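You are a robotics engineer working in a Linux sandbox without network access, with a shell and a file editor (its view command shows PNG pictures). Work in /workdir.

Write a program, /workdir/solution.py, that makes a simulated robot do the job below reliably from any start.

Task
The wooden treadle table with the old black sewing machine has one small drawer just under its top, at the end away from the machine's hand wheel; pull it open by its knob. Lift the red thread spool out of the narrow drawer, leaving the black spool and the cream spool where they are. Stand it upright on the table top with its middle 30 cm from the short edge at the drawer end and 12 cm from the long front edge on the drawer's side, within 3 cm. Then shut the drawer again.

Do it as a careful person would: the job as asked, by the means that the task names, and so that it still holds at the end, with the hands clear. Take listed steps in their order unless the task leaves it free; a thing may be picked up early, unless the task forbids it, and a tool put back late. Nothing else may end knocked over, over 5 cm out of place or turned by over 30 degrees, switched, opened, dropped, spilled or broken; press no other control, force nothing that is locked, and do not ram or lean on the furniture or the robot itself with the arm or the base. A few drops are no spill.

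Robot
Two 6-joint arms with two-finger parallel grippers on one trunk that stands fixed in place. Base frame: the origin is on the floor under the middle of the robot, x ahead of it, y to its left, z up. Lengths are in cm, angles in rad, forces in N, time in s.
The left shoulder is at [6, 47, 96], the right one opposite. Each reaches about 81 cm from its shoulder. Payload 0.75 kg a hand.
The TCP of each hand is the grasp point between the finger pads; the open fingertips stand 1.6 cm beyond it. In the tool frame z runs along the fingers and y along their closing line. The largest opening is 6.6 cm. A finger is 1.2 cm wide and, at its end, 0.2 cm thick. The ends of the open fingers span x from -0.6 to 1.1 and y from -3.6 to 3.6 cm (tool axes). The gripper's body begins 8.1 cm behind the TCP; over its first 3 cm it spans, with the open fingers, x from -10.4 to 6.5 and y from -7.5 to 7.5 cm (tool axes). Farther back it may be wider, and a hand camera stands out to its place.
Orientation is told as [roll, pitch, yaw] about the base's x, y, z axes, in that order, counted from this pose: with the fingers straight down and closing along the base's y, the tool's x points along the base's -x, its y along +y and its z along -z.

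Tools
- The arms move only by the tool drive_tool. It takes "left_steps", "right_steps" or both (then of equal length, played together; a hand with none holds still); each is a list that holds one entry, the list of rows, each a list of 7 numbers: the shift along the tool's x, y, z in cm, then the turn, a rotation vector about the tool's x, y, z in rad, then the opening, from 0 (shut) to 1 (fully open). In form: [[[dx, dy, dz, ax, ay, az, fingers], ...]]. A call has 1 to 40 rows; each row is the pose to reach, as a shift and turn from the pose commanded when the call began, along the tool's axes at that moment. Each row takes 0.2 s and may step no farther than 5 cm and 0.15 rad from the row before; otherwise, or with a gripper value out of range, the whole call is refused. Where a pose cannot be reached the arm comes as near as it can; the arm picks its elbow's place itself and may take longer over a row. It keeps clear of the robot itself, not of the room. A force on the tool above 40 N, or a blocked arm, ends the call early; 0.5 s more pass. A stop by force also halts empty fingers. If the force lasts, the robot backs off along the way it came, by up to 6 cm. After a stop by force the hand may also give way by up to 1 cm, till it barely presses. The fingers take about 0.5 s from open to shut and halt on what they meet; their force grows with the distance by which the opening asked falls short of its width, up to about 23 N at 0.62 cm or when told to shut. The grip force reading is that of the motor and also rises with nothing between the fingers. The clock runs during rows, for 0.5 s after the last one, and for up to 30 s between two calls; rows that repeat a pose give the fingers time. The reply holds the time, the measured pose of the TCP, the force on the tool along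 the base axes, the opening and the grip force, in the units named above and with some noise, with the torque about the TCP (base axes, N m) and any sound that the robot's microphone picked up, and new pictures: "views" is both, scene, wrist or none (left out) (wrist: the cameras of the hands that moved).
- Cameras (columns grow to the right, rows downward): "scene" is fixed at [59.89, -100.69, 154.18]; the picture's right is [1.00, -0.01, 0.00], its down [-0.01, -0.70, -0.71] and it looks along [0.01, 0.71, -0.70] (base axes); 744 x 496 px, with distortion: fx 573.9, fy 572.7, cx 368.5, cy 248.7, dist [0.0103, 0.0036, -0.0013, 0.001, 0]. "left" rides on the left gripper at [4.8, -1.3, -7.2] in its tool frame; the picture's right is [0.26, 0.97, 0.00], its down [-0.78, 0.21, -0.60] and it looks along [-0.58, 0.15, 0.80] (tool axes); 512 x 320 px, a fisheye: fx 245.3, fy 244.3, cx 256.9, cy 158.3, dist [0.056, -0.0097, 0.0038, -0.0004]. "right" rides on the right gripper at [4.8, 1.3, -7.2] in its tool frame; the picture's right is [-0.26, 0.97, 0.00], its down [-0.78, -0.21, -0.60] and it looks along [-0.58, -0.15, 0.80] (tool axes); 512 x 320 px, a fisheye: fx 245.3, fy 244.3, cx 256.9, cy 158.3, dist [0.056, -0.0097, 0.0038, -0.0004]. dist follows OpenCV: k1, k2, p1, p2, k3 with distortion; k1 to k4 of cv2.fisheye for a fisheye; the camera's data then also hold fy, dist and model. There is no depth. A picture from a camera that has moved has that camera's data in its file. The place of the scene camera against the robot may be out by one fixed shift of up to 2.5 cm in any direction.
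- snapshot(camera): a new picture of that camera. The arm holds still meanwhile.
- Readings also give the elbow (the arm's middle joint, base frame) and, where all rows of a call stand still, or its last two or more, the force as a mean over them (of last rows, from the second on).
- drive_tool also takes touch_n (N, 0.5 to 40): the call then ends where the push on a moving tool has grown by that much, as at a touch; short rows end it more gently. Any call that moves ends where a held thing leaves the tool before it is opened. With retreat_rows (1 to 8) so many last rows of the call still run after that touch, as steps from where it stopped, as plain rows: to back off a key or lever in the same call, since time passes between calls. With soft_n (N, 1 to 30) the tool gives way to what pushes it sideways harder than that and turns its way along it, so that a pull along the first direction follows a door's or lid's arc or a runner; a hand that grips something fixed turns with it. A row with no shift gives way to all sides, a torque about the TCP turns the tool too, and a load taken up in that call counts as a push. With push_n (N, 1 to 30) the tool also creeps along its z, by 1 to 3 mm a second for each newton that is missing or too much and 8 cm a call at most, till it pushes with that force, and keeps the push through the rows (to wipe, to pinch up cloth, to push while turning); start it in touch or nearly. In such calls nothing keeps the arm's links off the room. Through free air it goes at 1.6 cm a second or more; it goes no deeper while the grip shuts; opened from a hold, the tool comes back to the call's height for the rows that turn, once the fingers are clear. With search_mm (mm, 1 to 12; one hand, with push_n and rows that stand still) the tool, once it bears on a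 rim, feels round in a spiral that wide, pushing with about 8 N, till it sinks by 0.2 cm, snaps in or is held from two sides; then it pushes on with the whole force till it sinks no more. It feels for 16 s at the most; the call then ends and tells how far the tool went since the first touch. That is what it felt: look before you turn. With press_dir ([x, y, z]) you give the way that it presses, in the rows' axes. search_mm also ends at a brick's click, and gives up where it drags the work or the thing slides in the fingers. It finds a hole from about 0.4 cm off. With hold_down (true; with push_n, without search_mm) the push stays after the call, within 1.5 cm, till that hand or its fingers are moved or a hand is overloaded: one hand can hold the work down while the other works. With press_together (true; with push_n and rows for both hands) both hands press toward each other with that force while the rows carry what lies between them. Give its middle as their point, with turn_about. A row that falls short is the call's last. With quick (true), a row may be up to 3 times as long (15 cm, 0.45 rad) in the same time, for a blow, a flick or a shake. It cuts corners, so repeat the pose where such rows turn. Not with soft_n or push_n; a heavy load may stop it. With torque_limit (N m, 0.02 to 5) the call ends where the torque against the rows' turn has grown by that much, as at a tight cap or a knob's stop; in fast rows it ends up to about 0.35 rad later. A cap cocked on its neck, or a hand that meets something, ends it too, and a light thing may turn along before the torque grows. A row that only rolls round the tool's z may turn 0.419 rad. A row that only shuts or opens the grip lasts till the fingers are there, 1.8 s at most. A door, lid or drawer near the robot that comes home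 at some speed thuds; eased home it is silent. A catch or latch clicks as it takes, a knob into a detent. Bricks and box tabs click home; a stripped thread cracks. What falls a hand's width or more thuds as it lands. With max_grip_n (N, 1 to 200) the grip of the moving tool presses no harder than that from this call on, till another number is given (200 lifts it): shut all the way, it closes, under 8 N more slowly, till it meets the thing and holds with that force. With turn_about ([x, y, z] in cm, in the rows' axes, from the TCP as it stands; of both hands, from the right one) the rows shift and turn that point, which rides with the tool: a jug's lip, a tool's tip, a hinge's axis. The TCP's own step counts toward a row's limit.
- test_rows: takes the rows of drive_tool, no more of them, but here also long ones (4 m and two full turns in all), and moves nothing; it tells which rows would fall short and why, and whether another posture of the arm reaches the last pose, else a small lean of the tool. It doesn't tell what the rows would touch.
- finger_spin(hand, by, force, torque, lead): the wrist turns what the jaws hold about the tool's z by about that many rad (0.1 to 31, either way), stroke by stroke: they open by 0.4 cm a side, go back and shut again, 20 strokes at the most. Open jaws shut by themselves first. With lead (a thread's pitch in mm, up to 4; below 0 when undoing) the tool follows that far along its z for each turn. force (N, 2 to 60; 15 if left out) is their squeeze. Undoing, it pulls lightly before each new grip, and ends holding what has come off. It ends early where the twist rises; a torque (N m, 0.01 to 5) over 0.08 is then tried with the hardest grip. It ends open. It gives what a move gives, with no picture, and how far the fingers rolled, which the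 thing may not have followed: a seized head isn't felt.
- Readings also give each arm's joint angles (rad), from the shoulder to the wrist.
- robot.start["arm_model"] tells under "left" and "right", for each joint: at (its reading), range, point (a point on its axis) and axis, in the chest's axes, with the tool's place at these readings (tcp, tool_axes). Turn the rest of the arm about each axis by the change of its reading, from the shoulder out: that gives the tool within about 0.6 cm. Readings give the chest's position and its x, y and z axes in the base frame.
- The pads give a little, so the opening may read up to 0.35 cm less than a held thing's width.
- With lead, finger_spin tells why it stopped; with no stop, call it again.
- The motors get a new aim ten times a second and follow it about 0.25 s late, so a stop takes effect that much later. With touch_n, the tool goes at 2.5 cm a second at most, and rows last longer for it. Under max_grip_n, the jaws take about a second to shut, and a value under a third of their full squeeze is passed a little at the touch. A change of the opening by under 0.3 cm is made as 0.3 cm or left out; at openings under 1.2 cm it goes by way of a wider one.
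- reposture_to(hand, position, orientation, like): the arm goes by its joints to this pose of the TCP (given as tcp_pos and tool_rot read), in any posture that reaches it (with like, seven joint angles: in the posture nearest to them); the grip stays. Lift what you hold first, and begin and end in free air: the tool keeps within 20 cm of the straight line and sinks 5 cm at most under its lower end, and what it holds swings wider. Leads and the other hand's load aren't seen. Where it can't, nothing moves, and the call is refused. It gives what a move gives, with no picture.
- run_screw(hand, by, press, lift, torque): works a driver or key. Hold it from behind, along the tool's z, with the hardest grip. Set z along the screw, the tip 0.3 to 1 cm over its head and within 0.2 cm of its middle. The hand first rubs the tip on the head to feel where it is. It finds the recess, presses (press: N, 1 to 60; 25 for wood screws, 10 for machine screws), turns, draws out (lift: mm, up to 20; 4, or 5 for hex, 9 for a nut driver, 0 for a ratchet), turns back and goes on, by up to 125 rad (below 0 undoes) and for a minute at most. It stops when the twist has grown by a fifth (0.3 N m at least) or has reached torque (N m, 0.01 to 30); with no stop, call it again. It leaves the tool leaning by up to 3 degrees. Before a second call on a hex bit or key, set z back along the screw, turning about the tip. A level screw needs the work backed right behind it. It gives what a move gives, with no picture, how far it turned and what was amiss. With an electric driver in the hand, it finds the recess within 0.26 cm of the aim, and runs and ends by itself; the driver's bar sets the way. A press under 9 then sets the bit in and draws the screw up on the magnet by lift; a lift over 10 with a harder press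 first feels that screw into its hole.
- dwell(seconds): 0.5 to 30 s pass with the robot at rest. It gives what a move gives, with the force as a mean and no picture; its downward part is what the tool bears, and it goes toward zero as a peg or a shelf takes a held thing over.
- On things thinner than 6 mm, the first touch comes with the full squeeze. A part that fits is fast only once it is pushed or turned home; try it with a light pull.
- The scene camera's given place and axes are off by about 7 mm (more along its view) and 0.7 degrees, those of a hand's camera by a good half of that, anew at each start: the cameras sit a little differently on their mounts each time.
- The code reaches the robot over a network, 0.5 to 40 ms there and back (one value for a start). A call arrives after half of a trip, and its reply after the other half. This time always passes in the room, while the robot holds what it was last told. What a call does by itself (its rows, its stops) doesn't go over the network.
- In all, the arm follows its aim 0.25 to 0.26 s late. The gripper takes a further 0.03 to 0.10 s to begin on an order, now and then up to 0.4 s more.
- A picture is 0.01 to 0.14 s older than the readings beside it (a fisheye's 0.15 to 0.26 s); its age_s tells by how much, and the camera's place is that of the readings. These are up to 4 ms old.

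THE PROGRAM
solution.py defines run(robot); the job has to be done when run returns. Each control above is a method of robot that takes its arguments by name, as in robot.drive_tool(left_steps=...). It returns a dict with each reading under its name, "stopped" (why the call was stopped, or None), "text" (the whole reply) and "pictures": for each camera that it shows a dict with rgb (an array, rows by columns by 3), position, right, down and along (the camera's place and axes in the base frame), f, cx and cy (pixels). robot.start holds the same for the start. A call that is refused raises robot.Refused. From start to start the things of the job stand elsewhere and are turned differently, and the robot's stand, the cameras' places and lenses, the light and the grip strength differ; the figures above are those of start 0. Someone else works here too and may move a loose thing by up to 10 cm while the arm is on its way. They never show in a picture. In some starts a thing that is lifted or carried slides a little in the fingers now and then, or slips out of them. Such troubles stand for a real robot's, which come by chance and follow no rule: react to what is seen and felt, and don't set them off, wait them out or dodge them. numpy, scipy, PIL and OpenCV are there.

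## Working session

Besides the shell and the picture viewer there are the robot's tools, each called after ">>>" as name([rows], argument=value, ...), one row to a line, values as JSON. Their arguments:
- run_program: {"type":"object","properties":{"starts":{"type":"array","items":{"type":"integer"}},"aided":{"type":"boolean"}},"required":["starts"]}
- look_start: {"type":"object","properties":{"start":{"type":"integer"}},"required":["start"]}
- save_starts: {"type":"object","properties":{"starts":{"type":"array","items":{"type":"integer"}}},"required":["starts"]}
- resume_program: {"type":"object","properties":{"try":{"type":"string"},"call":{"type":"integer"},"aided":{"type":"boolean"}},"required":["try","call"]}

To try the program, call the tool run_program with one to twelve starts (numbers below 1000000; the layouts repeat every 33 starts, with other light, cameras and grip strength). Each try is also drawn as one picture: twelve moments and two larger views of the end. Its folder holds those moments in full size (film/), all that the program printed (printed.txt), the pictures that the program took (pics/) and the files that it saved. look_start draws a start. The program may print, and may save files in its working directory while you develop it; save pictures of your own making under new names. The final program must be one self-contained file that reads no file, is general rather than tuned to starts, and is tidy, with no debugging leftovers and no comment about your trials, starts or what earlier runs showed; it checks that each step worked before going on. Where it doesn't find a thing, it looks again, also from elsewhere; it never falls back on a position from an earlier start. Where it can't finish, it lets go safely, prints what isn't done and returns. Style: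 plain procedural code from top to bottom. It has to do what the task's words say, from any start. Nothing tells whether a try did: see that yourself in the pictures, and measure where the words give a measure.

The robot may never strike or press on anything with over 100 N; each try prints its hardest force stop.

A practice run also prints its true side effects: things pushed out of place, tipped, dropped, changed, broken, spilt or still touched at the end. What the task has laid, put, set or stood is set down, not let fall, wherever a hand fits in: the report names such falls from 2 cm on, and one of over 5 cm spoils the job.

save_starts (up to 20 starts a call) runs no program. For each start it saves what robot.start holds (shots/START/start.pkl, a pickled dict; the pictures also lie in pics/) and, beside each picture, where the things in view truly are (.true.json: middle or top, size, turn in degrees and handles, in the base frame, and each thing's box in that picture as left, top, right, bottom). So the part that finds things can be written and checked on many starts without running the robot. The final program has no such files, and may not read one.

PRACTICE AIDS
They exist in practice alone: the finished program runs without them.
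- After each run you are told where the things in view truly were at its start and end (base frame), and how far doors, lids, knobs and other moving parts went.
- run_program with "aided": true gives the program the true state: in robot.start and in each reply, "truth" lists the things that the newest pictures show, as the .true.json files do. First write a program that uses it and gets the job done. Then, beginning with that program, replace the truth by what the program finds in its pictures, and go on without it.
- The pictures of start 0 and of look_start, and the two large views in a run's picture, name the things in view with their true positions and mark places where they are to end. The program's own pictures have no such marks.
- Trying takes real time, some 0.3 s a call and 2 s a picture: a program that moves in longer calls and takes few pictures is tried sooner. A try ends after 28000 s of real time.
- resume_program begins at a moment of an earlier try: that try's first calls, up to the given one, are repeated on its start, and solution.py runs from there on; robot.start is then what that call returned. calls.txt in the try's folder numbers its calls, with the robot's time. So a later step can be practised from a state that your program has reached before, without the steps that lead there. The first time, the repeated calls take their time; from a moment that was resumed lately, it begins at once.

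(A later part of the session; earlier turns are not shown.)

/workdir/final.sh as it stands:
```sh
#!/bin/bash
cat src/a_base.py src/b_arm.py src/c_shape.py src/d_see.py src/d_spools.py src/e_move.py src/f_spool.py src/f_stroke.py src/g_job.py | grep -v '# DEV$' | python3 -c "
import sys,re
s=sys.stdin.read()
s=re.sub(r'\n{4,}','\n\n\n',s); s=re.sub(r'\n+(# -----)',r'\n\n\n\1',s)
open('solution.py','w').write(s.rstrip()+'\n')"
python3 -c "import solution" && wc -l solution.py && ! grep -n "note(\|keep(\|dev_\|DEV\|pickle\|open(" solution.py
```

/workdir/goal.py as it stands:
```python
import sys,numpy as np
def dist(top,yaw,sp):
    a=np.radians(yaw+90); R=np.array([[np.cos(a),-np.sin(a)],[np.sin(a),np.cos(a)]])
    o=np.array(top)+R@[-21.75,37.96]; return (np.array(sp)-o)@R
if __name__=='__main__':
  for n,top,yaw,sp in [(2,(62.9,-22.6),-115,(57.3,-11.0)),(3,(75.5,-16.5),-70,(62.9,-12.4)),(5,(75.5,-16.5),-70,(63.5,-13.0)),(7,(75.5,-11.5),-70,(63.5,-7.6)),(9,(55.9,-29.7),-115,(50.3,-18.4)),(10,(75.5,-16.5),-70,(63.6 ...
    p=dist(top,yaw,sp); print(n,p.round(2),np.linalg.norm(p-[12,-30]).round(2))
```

```bash
cd /workdir && python3 -c "
from goal import dist
import numpy as np
A=((55.9,-29.7),-115);B=((75.5,-16.5),-70)
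for n,t,sp in [(452,A,(50.6,-17.6)),(485,A,(50.4,-17.5)),(518,A,(50.4,-17.9)),(551,A,(50.8,-18.0)),(584,A,(50.7,-18.2)),(445,B,(63.5,-12.1)),(478,B,(63.5,-12.2)),(433,A,(50.3,-17.4)),(466,A,(50.8,-18.7)),(441,B,(64.0,-12.4)),(474,B,(63.8,-12.5)),(459,A,(50.8,-18.3))]:
    p=dist(*t,sp); print(n,p.round(1),np.linalg.norm(p-[12,-30]).round(2))
"; ls runs/069_start452; for r in 452 485 518 551 584 445 478 433 466 441 474 459; do echo == $r; grep -h "standing" runs/069_start$r/notes.txt | sed -n '1p;$p' | cut -c1-200; done
```

```text
452 [ 11.8 -29.2] 0.78
485 [ 11.6 -29.2] 0.87
518 [ 11.8 -29.6] 0.47
551 [ 12.2 -29.5] 0.52
584 [ 12.2 -29.7] 0.32
445 [ 12.  -29.7] 0.28
478 [ 11.9 -29.8] 0.19
433 [ 11.5 -29.2] 0.97
466 [ 12.5 -30.1] 0.5
441 [ 12.3 -30.2] 0.39
474 [ 12.1 -30.2] 0.23
459 [ 12.3 -29.8] 0.38
calls.txt
film
film.png
log.pkl
marks.pkl
notes.txt
pics
printed.txt
solution.py
== 452
[51] standing [-1.04, -8.42, 85.15, -5.4] [4.24, -13.49, 68.13, 49.43] [-13.07, -8.46, 44.24, -1.05]
[212] standing [-0.03, -8.8, 55.84, -3.9] [-13.09, -8.48, 46.53, -1.05]
== 485
[52] standing [4.21, -13.52, 66.1, 43.71] [-1.02, -8.48, 77.23, -5.55] [-13.14, -8.49, 36.6, -0.9]
[212] standing [-0.8, -8.51, 64.44, -4.2] [-13.03, -8.48, 44.17, -1.35]
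== 518
[48] standing [-1.02, -8.48, 88.03, -4.65] [4.25, -13.52, 62.14, 40.34] [-13.09, -8.49, 42.57, -1.35]
[240] standing [-1.41, -8.31, 64.21, -4.8] [-13.03, -8.48, 43.62, -1.05]
== 551
[51] standing [-1.02, -8.45, 84.06, -5.4] [4.22, -13.51, 67.0, 47.03] [-13.09, -8.49, 42.75, -1.05]
[232] standing [-1.19, -8.46, 63.46, -5.85] [-13.04, -8.45, 45.72, -1.05]
== 584
[51] standing [-1.07, -8.48, 83.48, -5.4] [4.2, -13.49, 57.44, 40.28] [-13.06, -8.49, 45.28, -0.75]
[269] standing [-1.46, -8.42, 71.4, -4.2] [-13.08, -8.48, 45.6, -1.35]
== 445
[65] standing [-1.16, -8.48, 64.0, -6.0] [4.82, -8.77, 47.33, 28.3] [-13.11, -8.48, 47.57, -1.05]
[271] standing [-2.17, -8.43, 72.37, -5.55] [-13.12, -8.42, 44.32, -0.75]
== 478
[65] standing [-1.1, -8.43, 67.81, -4.8] [-13.16, -8.45, 45.42, -1.05] [5.0, -9.02, 29.78, 30.53]
[301] standing [-2.57, -8.55, 67.1, -3.9] [-13.13, -8.42, 42.82, -1.05]
== 433
[49] standing [-7.61, -13.76, 50.8, -0.15] [5.74, -8.5, 45.79, 43.82] [4.52, -13.79, 35.46, -5.55]
[306] standing [-7.56, -13.79, 43.74, 0.39] [5.48, -13.95, 12.6, -4.14]
== 466
[48] standing [-6.61, -13.84, 67.03, 0.15] [6.36, -8.59, 42.69, 39.9] [5.49, -13.77, 18.04, -4.66]
[332] standing [-6.68, -13.77, 55.14, -0.0] [6.86, -14.03, 2.55, -3.7]
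== 441
[70] standing [-6.95, -14.07, 67.69, -1.17] [5.7, -8.54, 50.73, 43.99] [5.46, -14.02, 17.32, -7.75]
[258] standing [-6.96, -13.94, 73.35, -1.1] [5.69, -14.3, 10.72, -6.27]
== 474
[66] standing [-6.7, -14.08, 70.83, -1.65] [5.94, -8.51, 49.89, 43.31] [5.4, -14.07, 19.32, -5.3]
[257] standing [-7.75, -14.2, 67.94, -1.4] [5.81, -14.24, 9.66, -6.11]
== 459
[52] standing [-2.42, -14.27, 128.2, 39.36] [-1.2, -8.8, 95.55, -5.4] [-13.27, -8.74, 41.09, -1.05]
[161] standing [-1.11, -8.83, 71.94, -3.9] [-13.23, -8.83, 48.14, -1.05]
```

View /workdir/runs/069_start584/film.png

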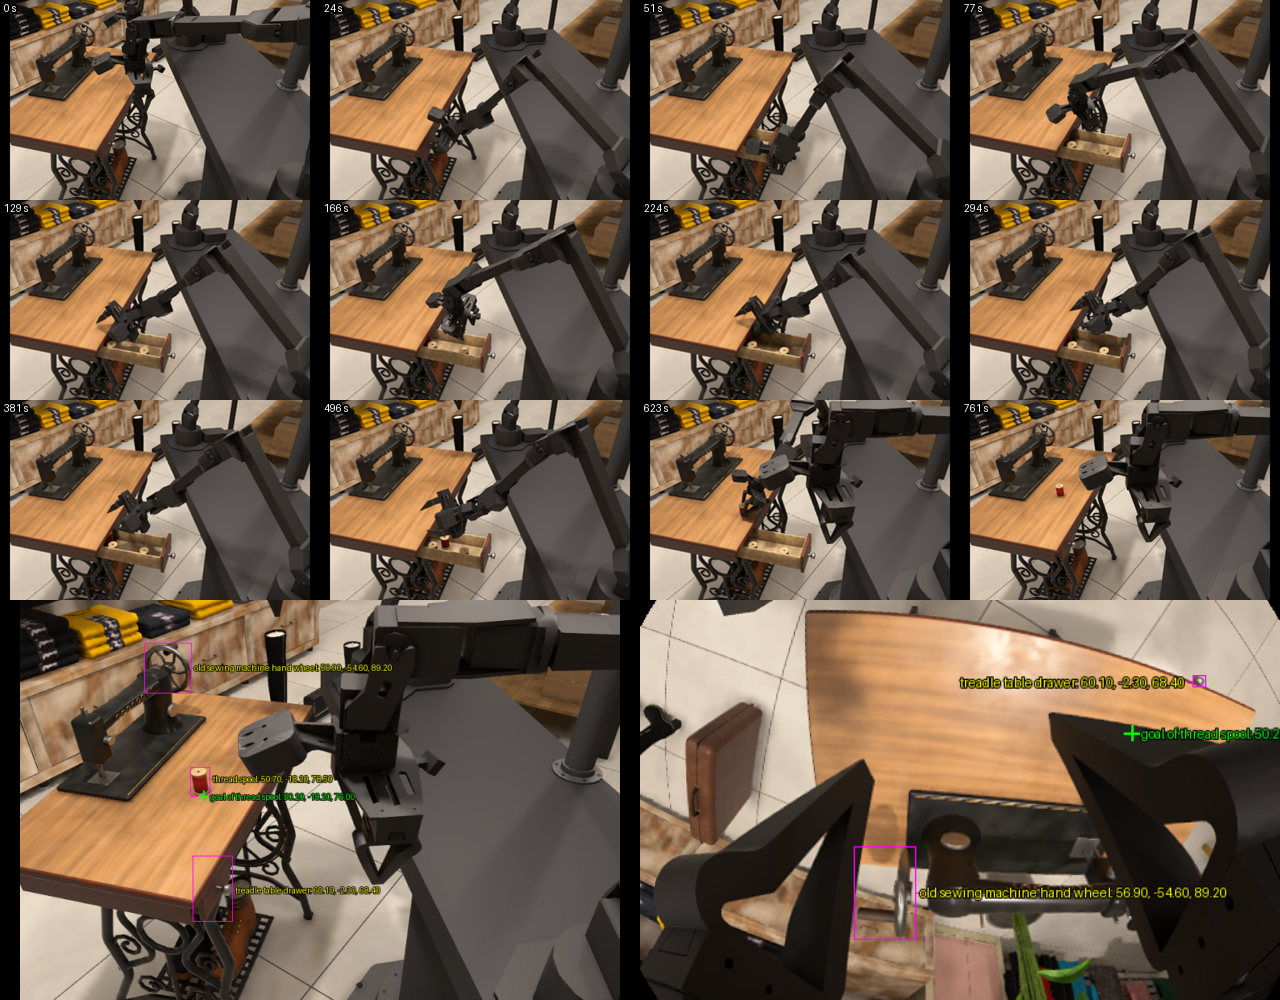

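```bash
cd /workdir && cp -r src src_bak10 && ./final.sh; python3 -m pyflakes solution.py; sed -n 1,380p solution.py
```

```text
1686 solution.py
"""Take the red spool out of the treadle table's drawer, stand it on the top and shut the drawer.

Lengths are in cm. The table's frame has its origin at the top's front corner at the drawer end,
u runs into the table, v along the front edge (away from the table) and w up.
A pose is a pair (position, rotation matrix).
"""
from contextlib import suppress
from functools import partial

import cv2
import numpy as np
from scipy.ndimage import grey_dilation, map_coordinates
from scipy.spatial.transform import Rotation

HANDS = ('left', 'right')
UP = np.array([0.0, 0.0, 1.0])
DOWNWARD = np.diag([-1.0, 1.0, -1.0])

# The table, its drawer (when shut) and a spool.
TABLE_HEIGHT, TABLE_DEPTH, TABLE_LENGTH, TOP_THICKNESS = 76.0, 44.0, 76.0, 2.0
VENEER_INSET = 0.69
DRAWER_V, DRAWER_TRAVEL = -11.38, 22.5
KNOB, KNOB_RADIUS = np.array([-0.2, DRAWER_V, -7.45]), 1.1
PANEL = np.array([[1.86, DRAWER_V - 5.72, -10.35], [2.8, DRAWER_V + 5.72, -2.3]])
WALL_OUTER, WALL_INNER, WALL_TOP, WALL_BOTTOM, DRAWER_FLOOR = 5.07, 4.57, -4.03, -9.82, -9.3
DRAWER_FRONT, DRAWER_BACK = 3.44, 31.0
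SPOOL_RADIUS, THREAD_RADIUS, SPOOL_HEIGHT = 1.6, 1.4, 5.0
STANDING_LEVEL = DRAWER_FLOOR + SPOOL_HEIGHT / 2
GOAL = np.array([12.0, -30.0])


# ---------------------------------------------------------------- poses and cameras

def unit(v):
    v = np.asarray(v, float)
    return v / (np.linalg.norm(v, axis=-1, keepdims=True) + 1e-12)


def turn(vector):
    return Rotation.from_rotvec(vector).as_matrix()


def turn_of(matrix):
    return Rotation.from_matrix(matrix).as_rotvec()


def chain(a, b):
    return a[0] + a[1] @ b[0], a[1] @ b[1]


def inverse(a):
    return -a[1].T @ a[0], a[1].T


def nudge(pose, x):
    return pose[0] + x[:3], turn(x[3:6]) @ pose[1]


def carry(pose, points):
    return pose[0] + np.asarray(points, float) @ pose[1].T


def attitude(heading, pitch=0.0, roll=0.0, spin=0.0):
    """Fingers leaning by pitch toward the heading and by roll to the left of it, spun about themselves (degrees)."""
    heading, pitch, roll, spin = [np.radians(angle)[..., None] for angle in (heading, pitch, roll, spin)]
    return turn(heading * UP) @ turn(roll * [1, 0, 0]) @ turn(pitch * [0, -1, 0]) @ DOWNWARD @ turn(spin * UP)


def camera_pose(pic):
    axes = np.array([pic['right'], pic['down'], pic['along']], float).T
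    return np.array(pic['position'], float), Rotation.from_matrix(axes).as_matrix()


def pixels(pic, eye, points):
    """Where points show in a picture taken from the pose eye."""
    c = (np.asarray(points, float) - eye[0]) @ eye[1]
    k = pic['dist']
    if pic['model'] == 'fisheye':
        r = np.hypot(c[..., 0], c[..., 1]) + 1e-9
        t = np.minimum(np.arctan2(r, c[..., 2]), 1.6)
        s = t * (1 + t**2 * (k[0] + t**2 * (k[1] + t**2 * (k[2] + t**2 * k[3])))) / r
        x, y = c[..., 0] * s, c[..., 1] * s
    else:
        depth = np.maximum(c[..., 2], 1e-3)
        a, b = c[..., 0] / depth, c[..., 1] / depth
        q = np.minimum(a * a + b * b, 2.0)
        s = 1 + q * (k[0] + q * (k[1] + q * k[4]))
        x = a * s + 2 * k[2] * a * b + k[3] * (q + 2 * a * a)
        y = b * s + 2 * k[3] * a * b + k[2] * (q + 2 * b * b)
    return np.stack([pic['cx'] + pic['f'] * x, pic['cy'] + pic['fy'] * y], -1)


def in_picture(pic, uv, border=3):
    height, width = pic['rgb'].shape[:2]
    return ((uv > border) & (uv < [width - 1 - border, height - 1 - border])).all(-1)


def sample(image, uv):
    grid = uv.reshape(uv.shape[0], -1, 2).astype(np.float32)
    values = cv2.remap(image, grid[..., 0], grid[..., 1], cv2.INTER_LINEAR, borderMode=cv2.BORDER_REPLICATE)
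    return values.reshape(uv.shape[:-1] + image.shape[2:])


def ramp(value, low, high):
    return np.clip((value - low) / (high - low), 0, 1)


# ---------------------------------------------------------------- the arms

SHOULDER = {'left': np.array([6.0, 47.0, 96.0]), 'right': np.array([6.0, -47.0, 96.0])}
UPPER_ARM, ELBOW_BEND, FOREARM, HAND_LENGTH = 30.585, 0.196, 30.0, 20.0
JOINT_SIGNS = {'left': np.array([-1, 1, 1, -1, 1, -1]), 'right': np.ones(6)}
LINK_TO_TOOL = np.array([[0.0, 0, 1], [0, 1, 0], [-1, 0, 0]])
FULL_OPENING = 6.6
# How far each joint trails its command when it falls (first row) and rises, in rad.
USUAL_LAG = np.array([[-0.003, -0.038, -0.009, -0.003, -0.004, -0.003],
                      [0.003, 0.004, 0.007, 0.003, 0.004, 0.003]])


class Unfinished(Exception):
    """A step of the job that could not be done."""


def forward(name, joints):
    """The tool's pose in the base frame for joint angles (or rows of them)."""
    joints = np.asarray(joints)
    upper = joints[..., 1] + ELBOW_BEND - np.pi / 2
    lower = upper + joints[..., 2] - ELBOW_BEND
    upper_arm = Rotation.from_euler('ZY', np.stack([joints[..., 0], upper], -1)).as_matrix()
    forearm = Rotation.from_euler('ZY', np.stack([joints[..., 0], lower], -1)).as_matrix()
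    axes = forearm @ Rotation.from_euler('XYX', joints[..., 3:]).as_matrix() @ LINK_TO_TOOL
    return SHOULDER[name] + UPPER_ARM * upper_arm[..., 0] + FOREARM * forearm[..., 0] + HAND_LENGTH * axes[..., 2], axes


def joints_for(name, pose):
    """Joint angles for a tool pose (or rows of them) in the base frame, and the reach to spare."""
    wrist = pose[0] - HAND_LENGTH * pose[1][..., 2] - SHOULDER[name]
    span = np.linalg.norm(wrist, axis=-1)
    reach = np.clip(span, 5, UPPER_ARM + FOREARM - 0.3)
    bearing, dip = np.arctan2(wrist[..., 1], wrist[..., 0]), -np.arcsin(wrist[..., 2] / span)
    upper = dip - np.arccos((UPPER_ARM**2 + reach**2 - FOREARM**2) / (2 * UPPER_ARM * reach))
    lower = dip + np.arccos((FOREARM**2 + reach**2 - UPPER_ARM**2) / (2 * FOREARM * reach))
    forearm = Rotation.from_euler('ZY', np.stack([bearing, lower], -1)).as_matrix()
    hand = Rotation.from_matrix(np.swapaxes(forearm, -1, -2) @ pose[1] @ LINK_TO_TOOL.T).as_euler('XYX')
    arm = np.stack([bearing, upper - ELBOW_BEND + np.pi / 2, lower - upper + ELBOW_BEND], -1)
    return np.concatenate([arm, hand], -1), UPPER_ARM + FOREARM - span


def take_readings(arm, reply):
    name = arm['name']
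    axes = Rotation.from_euler('xyz', reply[name + '_tool_rot']).as_matrix() @ DOWNWARD
    arm['read'] = np.array(reply[name + '_tcp_pos'], float), axes
    arm['joints'] = np.delete(reply[name + '_joint angles'], 2) * JOINT_SIGNS[name]
    arm['width'] = reply[name + '_gripper_width']


def anchor(robot, arm, reply):
    """Rows count from the commanded pose, so make that a known one: the pose read in this reply."""
    name = arm['name']
    take_readings(arm, reply)
    arm['command'], arm['lead'] = arm['read'], np.zeros(6)
    with suppress(robot.Refused):
        take_readings(arm, robot.reposture_to(hand=name, position=reply[name + '_tcp_pos'],
                                              orientation=reply[name + '_tool_rot'],
                                              like=reply[name + '_joint angles']))


def difference(a, b):
    return np.r_[a[0] - b[0], turn_of(a[1] @ b[1].T)]


def between(a, b, step=3.0, swing=0.09):
    """Poses along the straight way from a to b, without a."""
    way = difference(b, a)
    count = int(max(1, np.ceil(np.linalg.norm(way[:3]) / step), np.ceil(np.linalg.norm(way[3:]) / swing)))
    return [nudge(a, way * (i + 1) / count) for i in range(count)]


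def send(robot, arm, commands):
    """One call through these commanded poses. Returns why it ended short of them, or None."""
    rows = []
    for command in commands:
        shift, axes = chain(inverse(arm['command']), command)
        rows.append([*shift.tolist(), *turn_of(axes).tolist(), arm['opening'] / FULL_OPENING])
    reply = robot.drive_tool(**{arm['name'] + '_steps': [rows]})
    take_readings(arm, reply)
    arm['command'] = commands[-1]
    short = [text for key, text in reply.items() if 'out of reach' in key]
    if reply['stopped']:
        arm['command'], arm['lead'] = arm['read'], np.zeros(6)
    elif short:
        anchor(robot, arm, reply)
    return reply['stopped'] or (short[0] if short else None)


def follow(robot, arm, path, learn=3.0):
    """Lead the joints' readings through these rows of angles, commanding each joint ahead by its lag.

    Returns why the move was stopped, or None. A miss of less than learn, or a joint that goes too far,
    is put down to the lags and updates them; a large miss is mostly sag, which holds for both ways.
    """
    joints, run_up, commands = arm['joints'], np.zeros(6), []
    for after in path:
        change, joints = after - joints, after
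        run_up = np.where(change * run_up > 0, run_up + change, change)
        arm['lead'] = np.where(abs(run_up) > 0.001, np.where(run_up > 0, arm['lag'][1], arm['lag'][0]), arm['lead'])
        last = commands[-1] if commands else arm['command']
        commands += between(last, forward(arm['name'], joints + arm['lead']), 4.8, 0.14)
    commands.append(commands[-1])
    for first in range(0, len(commands), 40):
        stopped = send(robot, arm, commands[first:first + 40])
        if stopped:
            return stopped
    short = joints - arm['joints']
    lagging = (np.linalg.norm(forward(arm['name'], joints)[0] - arm['read'][0]) < learn) | (short * run_up < 0)
    if learn and abs(short).max() < 0.05:
        for j in np.flatnonzero(lagging & (abs(run_up) > 0.001)):
            shares = np.where([run_up[j] < 0, run_up[j] > 0], 0.8, 0.6 * ramp(abs(short[j]), 0.007, 0.012))
            arm['lag'][:, j] += shares * short[j]
        arm['lag'] = np.clip(arm['lag'], USUAL_LAG - 0.03, USUAL_LAG + 0.03)
    return None


# ---------------------------------------------------------------- shapes and room to move

# A finger's cross-sections: tool z, least and greatest x, and its inner and outer face from the pad.
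FINGER_SECTIONS = np.array([[-8.1, -2.2, 2.2, 0.8, 2.8], [-6.2, -2.2, 2.2, 0.75, 2.8], [-5.5, -2.75, 2.65, 0.65, 2.85],
                            [-4.5, -2.6, 2.6, 0.55, 2.8], [-3.5, -2.2, 1.9, 0.45, 2.6], [1.6, -0.2, 0.8, 0.0, 0.28]])
FINGERTIP = np.array([0.3, 0.0, 1.6])
PLATFORM = np.array([[-25.0, -60.5, 78.0], [18.0, 60.5, 83.6]])
TOP = np.array([[0.05, -TABLE_LENGTH, -TOP_THICKNESS], [TABLE_DEPTH, 0.0, 0.0]])
MACHINE = np.array([[23.0, -68.0, 0.0], [41.0, -19.0, 28.0]])


def finger_points():
    points = []
    for z in np.r_[np.arange(1.6, -6, -0.45), -6.6, -7.3, -8.1]:
        low, high, inner, outer = [np.interp(z, FINGER_SECTIONS[:, 0], FINGER_SECTIONS[:, i]) for i in range(1, 5)]
        points += [(x, y, z) for x in np.linspace(low, high, 3 if z > -1.5 else 4) for y in (inner, outer)]
    return np.array(points)


def box_edge_points(low, high, step=1.5):
    ticks = [np.linspace(a, b, int(np.ceil((b - a) / step)) + 1) for a, b in zip(low, high)]
    grid = np.stack(np.meshgrid(*ticks, indexing='ij'), -1).reshape(-1, 3)
    return grid[(np.isclose(grid, low) | np.isclose(grid, high)).sum(1) >= 2]


def body_points(side):
    return np.vstack([box_edge_points((-2.3, -7.55, -11.0), (2.3, 7.55, -8.1)),
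                      box_edge_points((-10.6, -2.3, -13.5), (-4.5, 2.3, -9.2), 2.3),
                      box_edge_points((4.1, 1.5 * side - 1.1, -9.1), (6.5, 1.5 * side + 1.1, -6.6)),
                      box_edge_points((-2.6, -2.6, -22.0), (2.6, 2.6, -10.0), 2.6)])


FINGER = finger_points()
BODY = {'left': body_points(-1), 'right': body_points(1)}


def hand_points(name, opening):
    """Points on the hand's surface at this opening, or at each of several."""
    finger = FINGER + np.multiply.outer(opening, [[0, 0.5, 0]])
    body = np.broadcast_to(BODY[name], finger.shape[:-2] + BODY[name].shape)
    return np.concatenate([finger, finger * [1, -1, 1], body], -2)


def gap_from(*beyond):
    """Signed distance from how far a point is beyond each of a body's square faces."""
    return np.sqrt(sum(np.maximum(b, 0)**2 for b in beyond)) + np.minimum(np.maximum.reduce(beyond), 0)


def box_gap(points, box):
    return gap_from(*[abs(points[..., i] - float(low + high) / 2) - float(high - low) / 2
                      for i, (low, high) in enumerate(box.T)])


def drawer_boxes(pulled, spread=0.0):
    """Panel, front wall, side walls and bottom; spread thickens the side walls outward."""
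    v, outer = DRAWER_V, WALL_OUTER + spread
    boxes = np.array([PANEL,
                      [[PANEL[1, 0], v - WALL_OUTER, WALL_BOTTOM], [DRAWER_FRONT, v + WALL_OUTER, WALL_TOP]],
                      [[PANEL[1, 0], v + WALL_INNER, WALL_BOTTOM], [DRAWER_BACK, v + outer, WALL_TOP]],
                      [[PANEL[1, 0], v - outer, WALL_BOTTOM], [DRAWER_BACK, v - WALL_INNER, WALL_TOP]],
                      [[PANEL[1, 0], v - outer, WALL_BOTTOM - spread], [DRAWER_BACK, v + outer, DRAWER_FLOOR]]])
    return boxes - [pulled, 0, 0]


def level_way(heading):
    return attitude(heading) @ [-1.0, 0, 0]


def heading_of(way):
    return np.degrees(np.arctan2(way[..., 1], way[..., 0]))


def upright(axis):
    return abs(axis[2]) > 0.7


def half_height(axis):
    return SPOOL_HEIGHT / 2 if upright(axis) else SPOOL_RADIUS


def spool_gap(points, spool):
    """A spool is its middle and the direction of its axis."""
    offset = [points[..., i] - float(spool[0][i]) for i in range(3)]
    along = sum(offset[i] * float(spool[1][i]) for i in range(3))
    side = np.sqrt(np.maximum(sum(part**2 for part in offset) - along**2, 0))
    return gap_from(side - SPOOL_RADIUS, abs(along) - SPOOL_HEIGHT / 2)


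def spool_points(spool, radius=SPOOL_RADIUS, levels=(-2.5, -1.2, 0, 1.2, 2.5)):
    middle, axis = spool
    across = unit(np.cross(axis, (0.6, 0.7, 0.4)))
    ring = turn(np.linspace(0, 2 * np.pi, 12, endpoint=False)[:, None] * axis) @ across
    return np.vstack([middle + level * axis + radius * ring for level in levels])


def room_gap(world, points, lid=False):
    """Distance of each set of points from the furniture; with lid the drawer counts as full."""
    points, boxes = points.astype(np.float32), drawer_boxes(world['pulled'], 2.0)
    if lid:
        boxes[-1, :, 1], boxes[-1, 1, 2] = (DRAWER_V - WALL_OUTER, DRAWER_V + WALL_OUTER), WALL_TOP
    rounded = ((TOP + [[0.5], [-0.5]], 0.5), (np.array([KNOB, KNOB]) - [world['pulled'], 0, 0], KNOB_RADIUS))
    gaps = [box_gap(points, box).min(-1) - radius for box, radius in rounded]
    return np.min(gaps + [box_gap(points, box).min(-1) for box in (MACHINE, *boxes)], axis=0)


def spools_gap(points, spools):
    points = points.astype(np.float32)
    return np.min([np.full(points.shape[:-2], 99.0)] + [spool_gap(points, spool).min(-1) for spool in spools], axis=0)


def spread_out(poses, points):
    """Points of the tool at each of these stacked poses."""
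    return poses[0][:, None] + points @ np.swapaxes(poses[1], 1, 2)


def platform_gap(name, joints):
    """How far the hand and the forearm are from the robot's own platform."""
    poses = forward(name, joints)
    wrist = poses[0] - HAND_LENGTH * poses[1][..., 2]
    forearm = forward(name, joints * [1, 1, 1, 0, 0, 0])[1][..., 2]
    gaps = [box_gap(wrist - back * forearm, PLATFORM) - radius for back, radius in ((0, 3.0), (4, 3.2), (8, 4.2))]
    return np.min([box_gap(spread_out(poses, BODY[name]), PLATFORM).min(-1), *gaps], axis=0)


def joint_slack(joints):
    """How far joint angles are from their ends and from a stretched elbow or wrist, roughly in cm."""
    _, shoulder, elbow, twist, bend, spin = joints.T
    return np.min([15 * (1.2 - shoulder), 6 * (elbow - 0.4), 10 * (bend - 0.17), 10 * (2.17 - bend),
                   6 * (3.0 - abs(twist)), 6 * (3.0 - abs(spin))], axis=0)


# ---------------------------------------------------------------- seeing

WARM, LIGHT = 0, 1
FIXED, ON_DRAWER = 0, 1


def find_table(pic):
    """The table's likeliest pose, from the wooden top in the scene picture."""
    rgb = cv2.GaussianBlur(pic['rgb'].astype(np.float32), (0, 0), 1.0)
    tint = (rgb[..., 0] - rgb[..., 2]) / (rgb.sum(2) + 10)
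    bright = ramp(rgb.max(2), 70, 110)
    wood = ramp(tint - np.percentile(tint[bright > 0.9], 30), 0.07, 0.13)
    classes = np.dstack([wood * bright, (1 - wood) * ramp(rgb.max(2), 100, 140)]).astype(np.float32)
    grid = np.stack(np.meshgrid(np.arange(-30.0, 170), np.arange(-150.0, 150), [TABLE_HEIGHT], indexing='ij'), -1)
    uv = pixels(pic, camera_pose(pic), grid[:, :, 0])
    wood, floor = np.moveaxis(sample(classes, uv) * in_picture(pic, uv)[..., None], -1, 0)
    around = np.stack(np.meshgrid(np.arange(-52.0, 53), np.arange(-52.0, 53), indexing='ij'), -1)
    best_score, best = -np.inf, None
    for heading in np.radians(np.arange(-100, 101, 2.0)):
        axes = turn(heading * UP)
        u, v = np.moveaxis(around @ axes[:2, :2], -1, 0)
        beyond = np.maximum(abs(u) - TABLE_DEPTH / 2, abs(v) - TABLE_LENGTH / 2)
        top = 1 - ramp(beyond, -1, 0)
        bare = (1 - top) * (beyond < 5) + ((u > 2) & (u < 16) & (abs(v) < 17))
        score = cv2.filter2D(wood, -1, (top - 2 * bare).astype(np.float32), borderType=cv2.BORDER_CONSTANT)
        score -= cv2.filter2D(floor, -1, top.astype(np.float32), borderType=cv2.BORDER_CONSTANT)
python3.13: No module named pyflakes
```

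```bash
cd /workdir && sed -n 380,590p solution.py
```

```text
        score -= cv2.filter2D(floor, -1, top.astype(np.float32), borderType=cv2.BORDER_CONSTANT)
        i, j = np.unravel_index(np.argmax(score), score.shape)
        if score[i, j] > best_score:
            best_score = score[i, j]
            best = grid[i, j, 0] + axes @ [-TABLE_DEPTH / 2, TABLE_LENGTH / 2, 0], axes
    return best


def new_view(pic):
    """A picture with the colour channels in which things are sought."""
    rgb = cv2.GaussianBlur(pic['rgb'].astype(np.float32), (0, 0), 0.6)
    red, green, blue = np.moveaxis(rgb, -1, 0)
    return dict(pic, channels=np.dstack([1.1 * (green - blue), 8 * np.sqrt(green + 4)]), tones=8 * np.sqrt(rgb + 4),
                red=(red - 2 * green + blue) / (red + green + 16), covered=np.zeros(red.shape, np.float32))


def cover_fingers(view, mount, width):
    for side in (-1, 1):
        uv = pixels(view, mount, (FINGER + [0, width / 2, 0]) * [1, side, 1])
        cv2.fillConvexPoly(view['covered'], cv2.convexHull(uv.astype(np.int32)), 1.0)
    view['covered'] = cv2.dilate(view['covered'], np.ones((11, 11), np.uint8))


def edge(points, tangents, higher, channel, rides=FIXED):
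    """Rows of edge points: place, tangent, the side on which the channel is higher, channel, carrier."""
    ones = np.ones((len(points), 1))
    return np.hstack([points, ones * unit(tangents), ones * higher, ones * channel, ones * rides])


def straight(start, end, count, *rest):
    return edge(np.linspace(start, end, count), np.subtract(end, start), *rest)


def box_outline(box, eye, counts, inside, channel):
    rows = []
    for a in np.flatnonzero(counts):
        b, c = [i for i in range(3) if i != a]
        for i, j in ((0, 0), (0, 1), (1, 0), (1, 1)):
            if ((eye[b] - box[i, b]) * (2 * i - 1) > 0) != ((eye[c] - box[j, c]) * (2 * j - 1) > 0):
                ends, inward = box.copy(), np.zeros(3)
                ends[:, a] += [0.5, -0.5]
                ends[:, b], ends[:, c], inward[b], inward[c] = box[i, b], box[j, c], 1 - 2 * i, 1 - 2 * j
                rows.append(straight(*ends, counts[a], inside * inward, channel, ON_DRAWER))
    return rows


def knob_outline(pulled, eye):
    """The part of the knob's outline that has the dark panel behind it."""
    middle, rounding = KNOB - [pulled, 0, 0], 0.4
    toward = unit(eye - middle)
    across = unit(np.cross(toward, (0, 1, 0)))
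    angles = np.linspace(0, 2 * np.pi, 20, endpoint=False)[:, None]
    outward = np.cos(angles) * across + np.sin(angles) * np.cross(toward, across)
    normal = unit(outward + toward * KNOB_RADIUS / np.linalg.norm(eye - middle))
    points = middle + rounding * normal + (KNOB_RADIUS - rounding) * unit(normal * [0, 1, 1])
    points[:, 0] += (0.5 - rounding) * np.sign(normal[:, 0])
    behind = eye + (points - eye) * (PANEL[0, 0] - pulled - eye[0]) / (points[:, :1] - eye[0])
    backed = (box_gap(behind, PANEL - [pulled, 0, 0]) < 0.01) & (eye[0] < middle[0] - 2)
    return edge(points, np.cross(toward, outward), -outward, LIGHT, ON_DRAWER)[backed]


def table_edges(pulled, eye):
    a, depth, length = VENEER_INSET, TABLE_DEPTH, TABLE_LENGTH
    panel = np.vstack(box_outline(PANEL - [pulled, 0, 0], eye, (0, 14, 8), -1, LIGHT))
    # The panel's top edge has a glint; it is clear only with the open drawer behind it.
    rows = [knob_outline(pulled, eye), panel[(panel[:, 2] < PANEL[1, 2]) | (eye[2] > 1 and pulled > 6)]]
    if eye[2] > 0.6:
        rows += [straight((a, -1.5, 0), (a, -25, 0), 24, (1, 0, 0), WARM),
                 straight((a, -27, 0), (a, 2 - length, 0), 20, (1, 0, 0), WARM),
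                 straight((1.5, -a, 0), (depth - 2, -a, 0), 28, (0, -1, 0), WARM),
                 straight((depth - a, -1.5, 0), (depth - a, -20, 0), 10, (-1, 0, 0), WARM),
                 straight((2, a - length, 0), (depth - 2, a - length, 0), 14, (0, 1, 0), WARM)]
    if eye[0] < -1:
        rows.append(straight((0.44, -1, -1.75), (0.44, -4.5, -1.75), 6, -UP, LIGHT))
    if pulled > 4:
        box = np.array([[PANEL[1, 0] - pulled, DRAWER_V - WALL_OUTER, WALL_BOTTOM],
                        [2.0, DRAWER_V + WALL_OUTER, WALL_TOP]])
        rows += box_outline(box, eye, (int(pulled), 0, 0), 1, WARM)
    return np.vstack(rows)


def hidden(world, eye, points, spools, margin=0.0):
    """Which points the furniture or these spools hide; the margin is added round the top."""
    ray = points - eye
    ray[abs(ray) < 1e-9] = 1e-9
    near = 1 - 0.3 / np.linalg.norm(ray, axis=-1)
    result = np.zeros(points.shape[:-1], bool)
    for box in (TOP + [[-margin], [margin]], MACHINE, *drawer_boxes(world['pulled'])):
        a, b = (box[0] + 0.12 - eye) / ray, (box[1] - 0.12 - eye) / ray
        enter, leave = np.minimum(a, b).max(-1), np.maximum(a, b).min(-1)
        result |= (enter < leave) & (leave > 0) & (enter < near)
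    for middle, axis in spools:
        start, along = (eye - middle) @ axis, ray @ axis + 1e-9
        offset, across = eye - middle - start * axis, ray - along[..., None] * axis
        square = (across**2).sum(-1) + 1e-9
        closest = -(across @ offset) / square
        half = np.sqrt(np.maximum(closest**2 - (offset @ offset - (SPOOL_RADIUS + 0.1)**2) / square, 0))
        a, b = (-SPOOL_HEIGHT / 2 - start) / along, (SPOOL_HEIGHT / 2 - start) / along
        enter = np.maximum(closest - half, np.minimum(a, b))
        result |= (enter < np.minimum(closest + half, np.maximum(a, b))) & (enter > 0) & (enter < near)
    return result


def clear_in(view, uv):
    return in_picture(view, uv, 5) & (sample(view['covered'], uv) < 0.1)


def edge_normals(view, eye, edges):
    uv = pixels(view, eye, edges[..., :3])
    normal = unit(pixels(view, eye, edges[..., :3] + 0.05 * edges[..., 3:6]) - uv)[..., ::-1] * [1, -1]
    higher = pixels(view, eye, edges[..., :3] + 0.05 * edges[..., 6:9]) - uv
    return uv, normal * np.sign((normal * higher).sum(-1, keepdims=True))


def seek_edges(view, uv, normal, channel, reach):
    """Offset along each normal to the best rise of its channel, and the height of that rise."""
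    steps = np.arange(-reach - 2, reach + 2.01, 0.5)
    line = uv[:, None] + steps[:, None] * normal[:, None]
    beside = 1.2 * normal[:, None, ::-1] * [1, -1]
    index = np.arange(len(uv))
    profile = sum(sample(view['channels'], line + k * beside) for k in (-1, 0, 1))[index, :, channel.astype(int)] / 3
    rise, steps = profile[:, 6:] - profile[:, :-6], steps[3:-3]
    best = 1 + np.argmax((rise * np.exp(-0.5 * (steps / reach)**2))[:, 1:-1], 1)
    for _ in range(2):
        here = rise[index, best]
        best = np.clip(best + (rise[index, best + 1] > here) - (rise[index, best - 1] > here), 1, len(steps) - 2)
    a, b, c = rise[index, best - 1], rise[index, best], rise[index, best + 1]
    return steps[best] + 0.25 * np.clip((a - c) / np.minimum(a - 2 * b + c, -1e-6), -2, 2), b


def fit_edges(view, eye, edges, doubt, start, reaches):
    """Fit the camera's pose (six figures) and the drawer's pull to the edges.

    The changes are doubt @ z, where z is expected within one of zero.
    Returns z, how many points lie on an edge of the picture, and the covariance of z.
    """
    def placed(z):
        x, rows = doubt @ z, edges.copy()
        rows[edges[:, 10] == ON_DRAWER, 0] -= x[6]
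        return nudge(eye, x), rows

    def project(z):
        pose, rows = placed(z)
        return pixels(view, pose, rows[:, :3])

    z = start
    for reach in reaches:
        uv, normal = edge_normals(view, *placed(z))
        offset, rise = seek_edges(view, uv, normal, edges[:, 9], reach)
        trust = ramp(rise, 4, 16) * clear_in(view, uv)
        slopes = np.array([((project(z + 1e-3 * e) - uv) * normal).sum(1) / 1e-3 for e in np.eye(7)]).T
        noise, step = max(1.0, reach / 5), np.zeros(7)
        for width in (4, 2, 1, 1, 1):
            miss = (offset - slopes @ step) / noise
            weight = trust / (1 + (miss / width)**2) / (1.5 * noise)**2
            system = slopes.T @ (slopes * weight[:, None]) + np.eye(7)
            step = np.linalg.solve(system, slopes.T @ (weight * offset) - z)
        z = z + step
    return z, (trust * (abs(miss) < 1.5)).sum(), np.linalg.inv(system)


def fit_view(world, view, eye, covariance, tries):
    """The best fit from several starting guesses: the changes, the share of edges matched, the covariance."""
    rng, doubt = np.random.default_rng(0), np.linalg.cholesky(covariance)

    def edges_from(position):
        rows = table_edges(world['pulled'], position)
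        return rows[~hidden(world, position, rows[:, :3], world['others'] + ([world['red']] if world['red'] else []))]

    edges, fits = edges_from(eye[0]), []
    for i in range(tries):
        start = rng.normal(size=7) * (i > 1)
        z, matched, _ = fit_edges(view, eye, edges, doubt, start, (24, 14, 8, 4, 3) if i % 2 else (10, 5, 3))
        fits.append((matched - z @ z / 2, i, z))
    z = max(fits)[2]
    edges = edges_from(eye[0] + (doubt @ z)[:3])
    z, matched, spread = fit_edges(view, eye, edges, doubt, z, (5, 3, 3))
    showing = clear_in(view, pixels(view, nudge(eye, doubt @ z), edges[:, :3])).sum()
    return doubt @ z, matched / max(showing, 30), doubt @ spread @ doubt.T


def fit_mount(view, mount):
    """The camera's pose on the hand, from the outline of the fully open fingertips."""
    rows = []
    for side in (-1, 1):
        a, b = np.array([-0.155, side * 3.287, 1.6]), np.array([0.779, side * 3.287, 1.6])
        c = b + [0, side * 0.294, 0]
        inner, outer = np.array([-0.353, side * 0.095, -1]), np.array([0.217, side * 0.38, -1])
        rows += [straight(a + 0.2 * (b - a), a + 0.8 * (b - a), 6, (0, -side / 2, 1), LIGHT),
                 straight(a + 0.3 * inner, a + 3 * inner, 12, (-1, -side, 0), LIGHT),
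                 straight(c + 0.3 * outer, c + 3 * outer, 12, (1, side, 1), LIGHT)]
    edges, light, guesses = np.vstack(rows), view['channels'][..., LIGHT].copy(), []
    shifts = np.stack(np.meshgrid(np.arange(-36.0, 37, 2), np.arange(-36.0, 37, 2)), -1).reshape(-1, 1, 2)
    for nearer in np.arange(-0.24, 0.25, 0.03):
        position = mount[0] + nearer * (FINGERTIP - mount[0])
        uv, normal = edge_normals(view, (position, mount[1]), edges)
        contrast = sample(light, uv + shifts + 3 * normal) - sample(light, uv + shifts - 3 * normal)
        scores = np.clip(contrast, -10, 30).sum(1)
        aside = mount[1][:, :2] @ shifts[np.argmax(scores), 0] * np.linalg.norm(FINGERTIP - position) / view['f']
        guesses.append((scores.max() - 400 * abs(nearer), position - aside - mount[0]))
    doubt = np.array([0.5] * 3 + [0.004] * 3 + [1e-3])
    start = np.r_[max(guesses, key=lambda guess: guess[0])[1], np.zeros(4)] / doubt
    return nudge(mount, doubt * fit_edges(view, mount, edges, np.diag(doubt), start, (6, 4, 3, 3))[0])


# ---------------------------------------------------------------- finding the spools

def arc(radius, level, count, spread=np.pi):
    """Points on a spool, each with its outward side, in the axes: toward the camera, across, along the spool."""
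    angles = (np.arange(count) + 0.5) * 2 * spread / count - spread
    outward = np.c_[np.cos(angles), np.sin(angles), np.zeros(count)]
```

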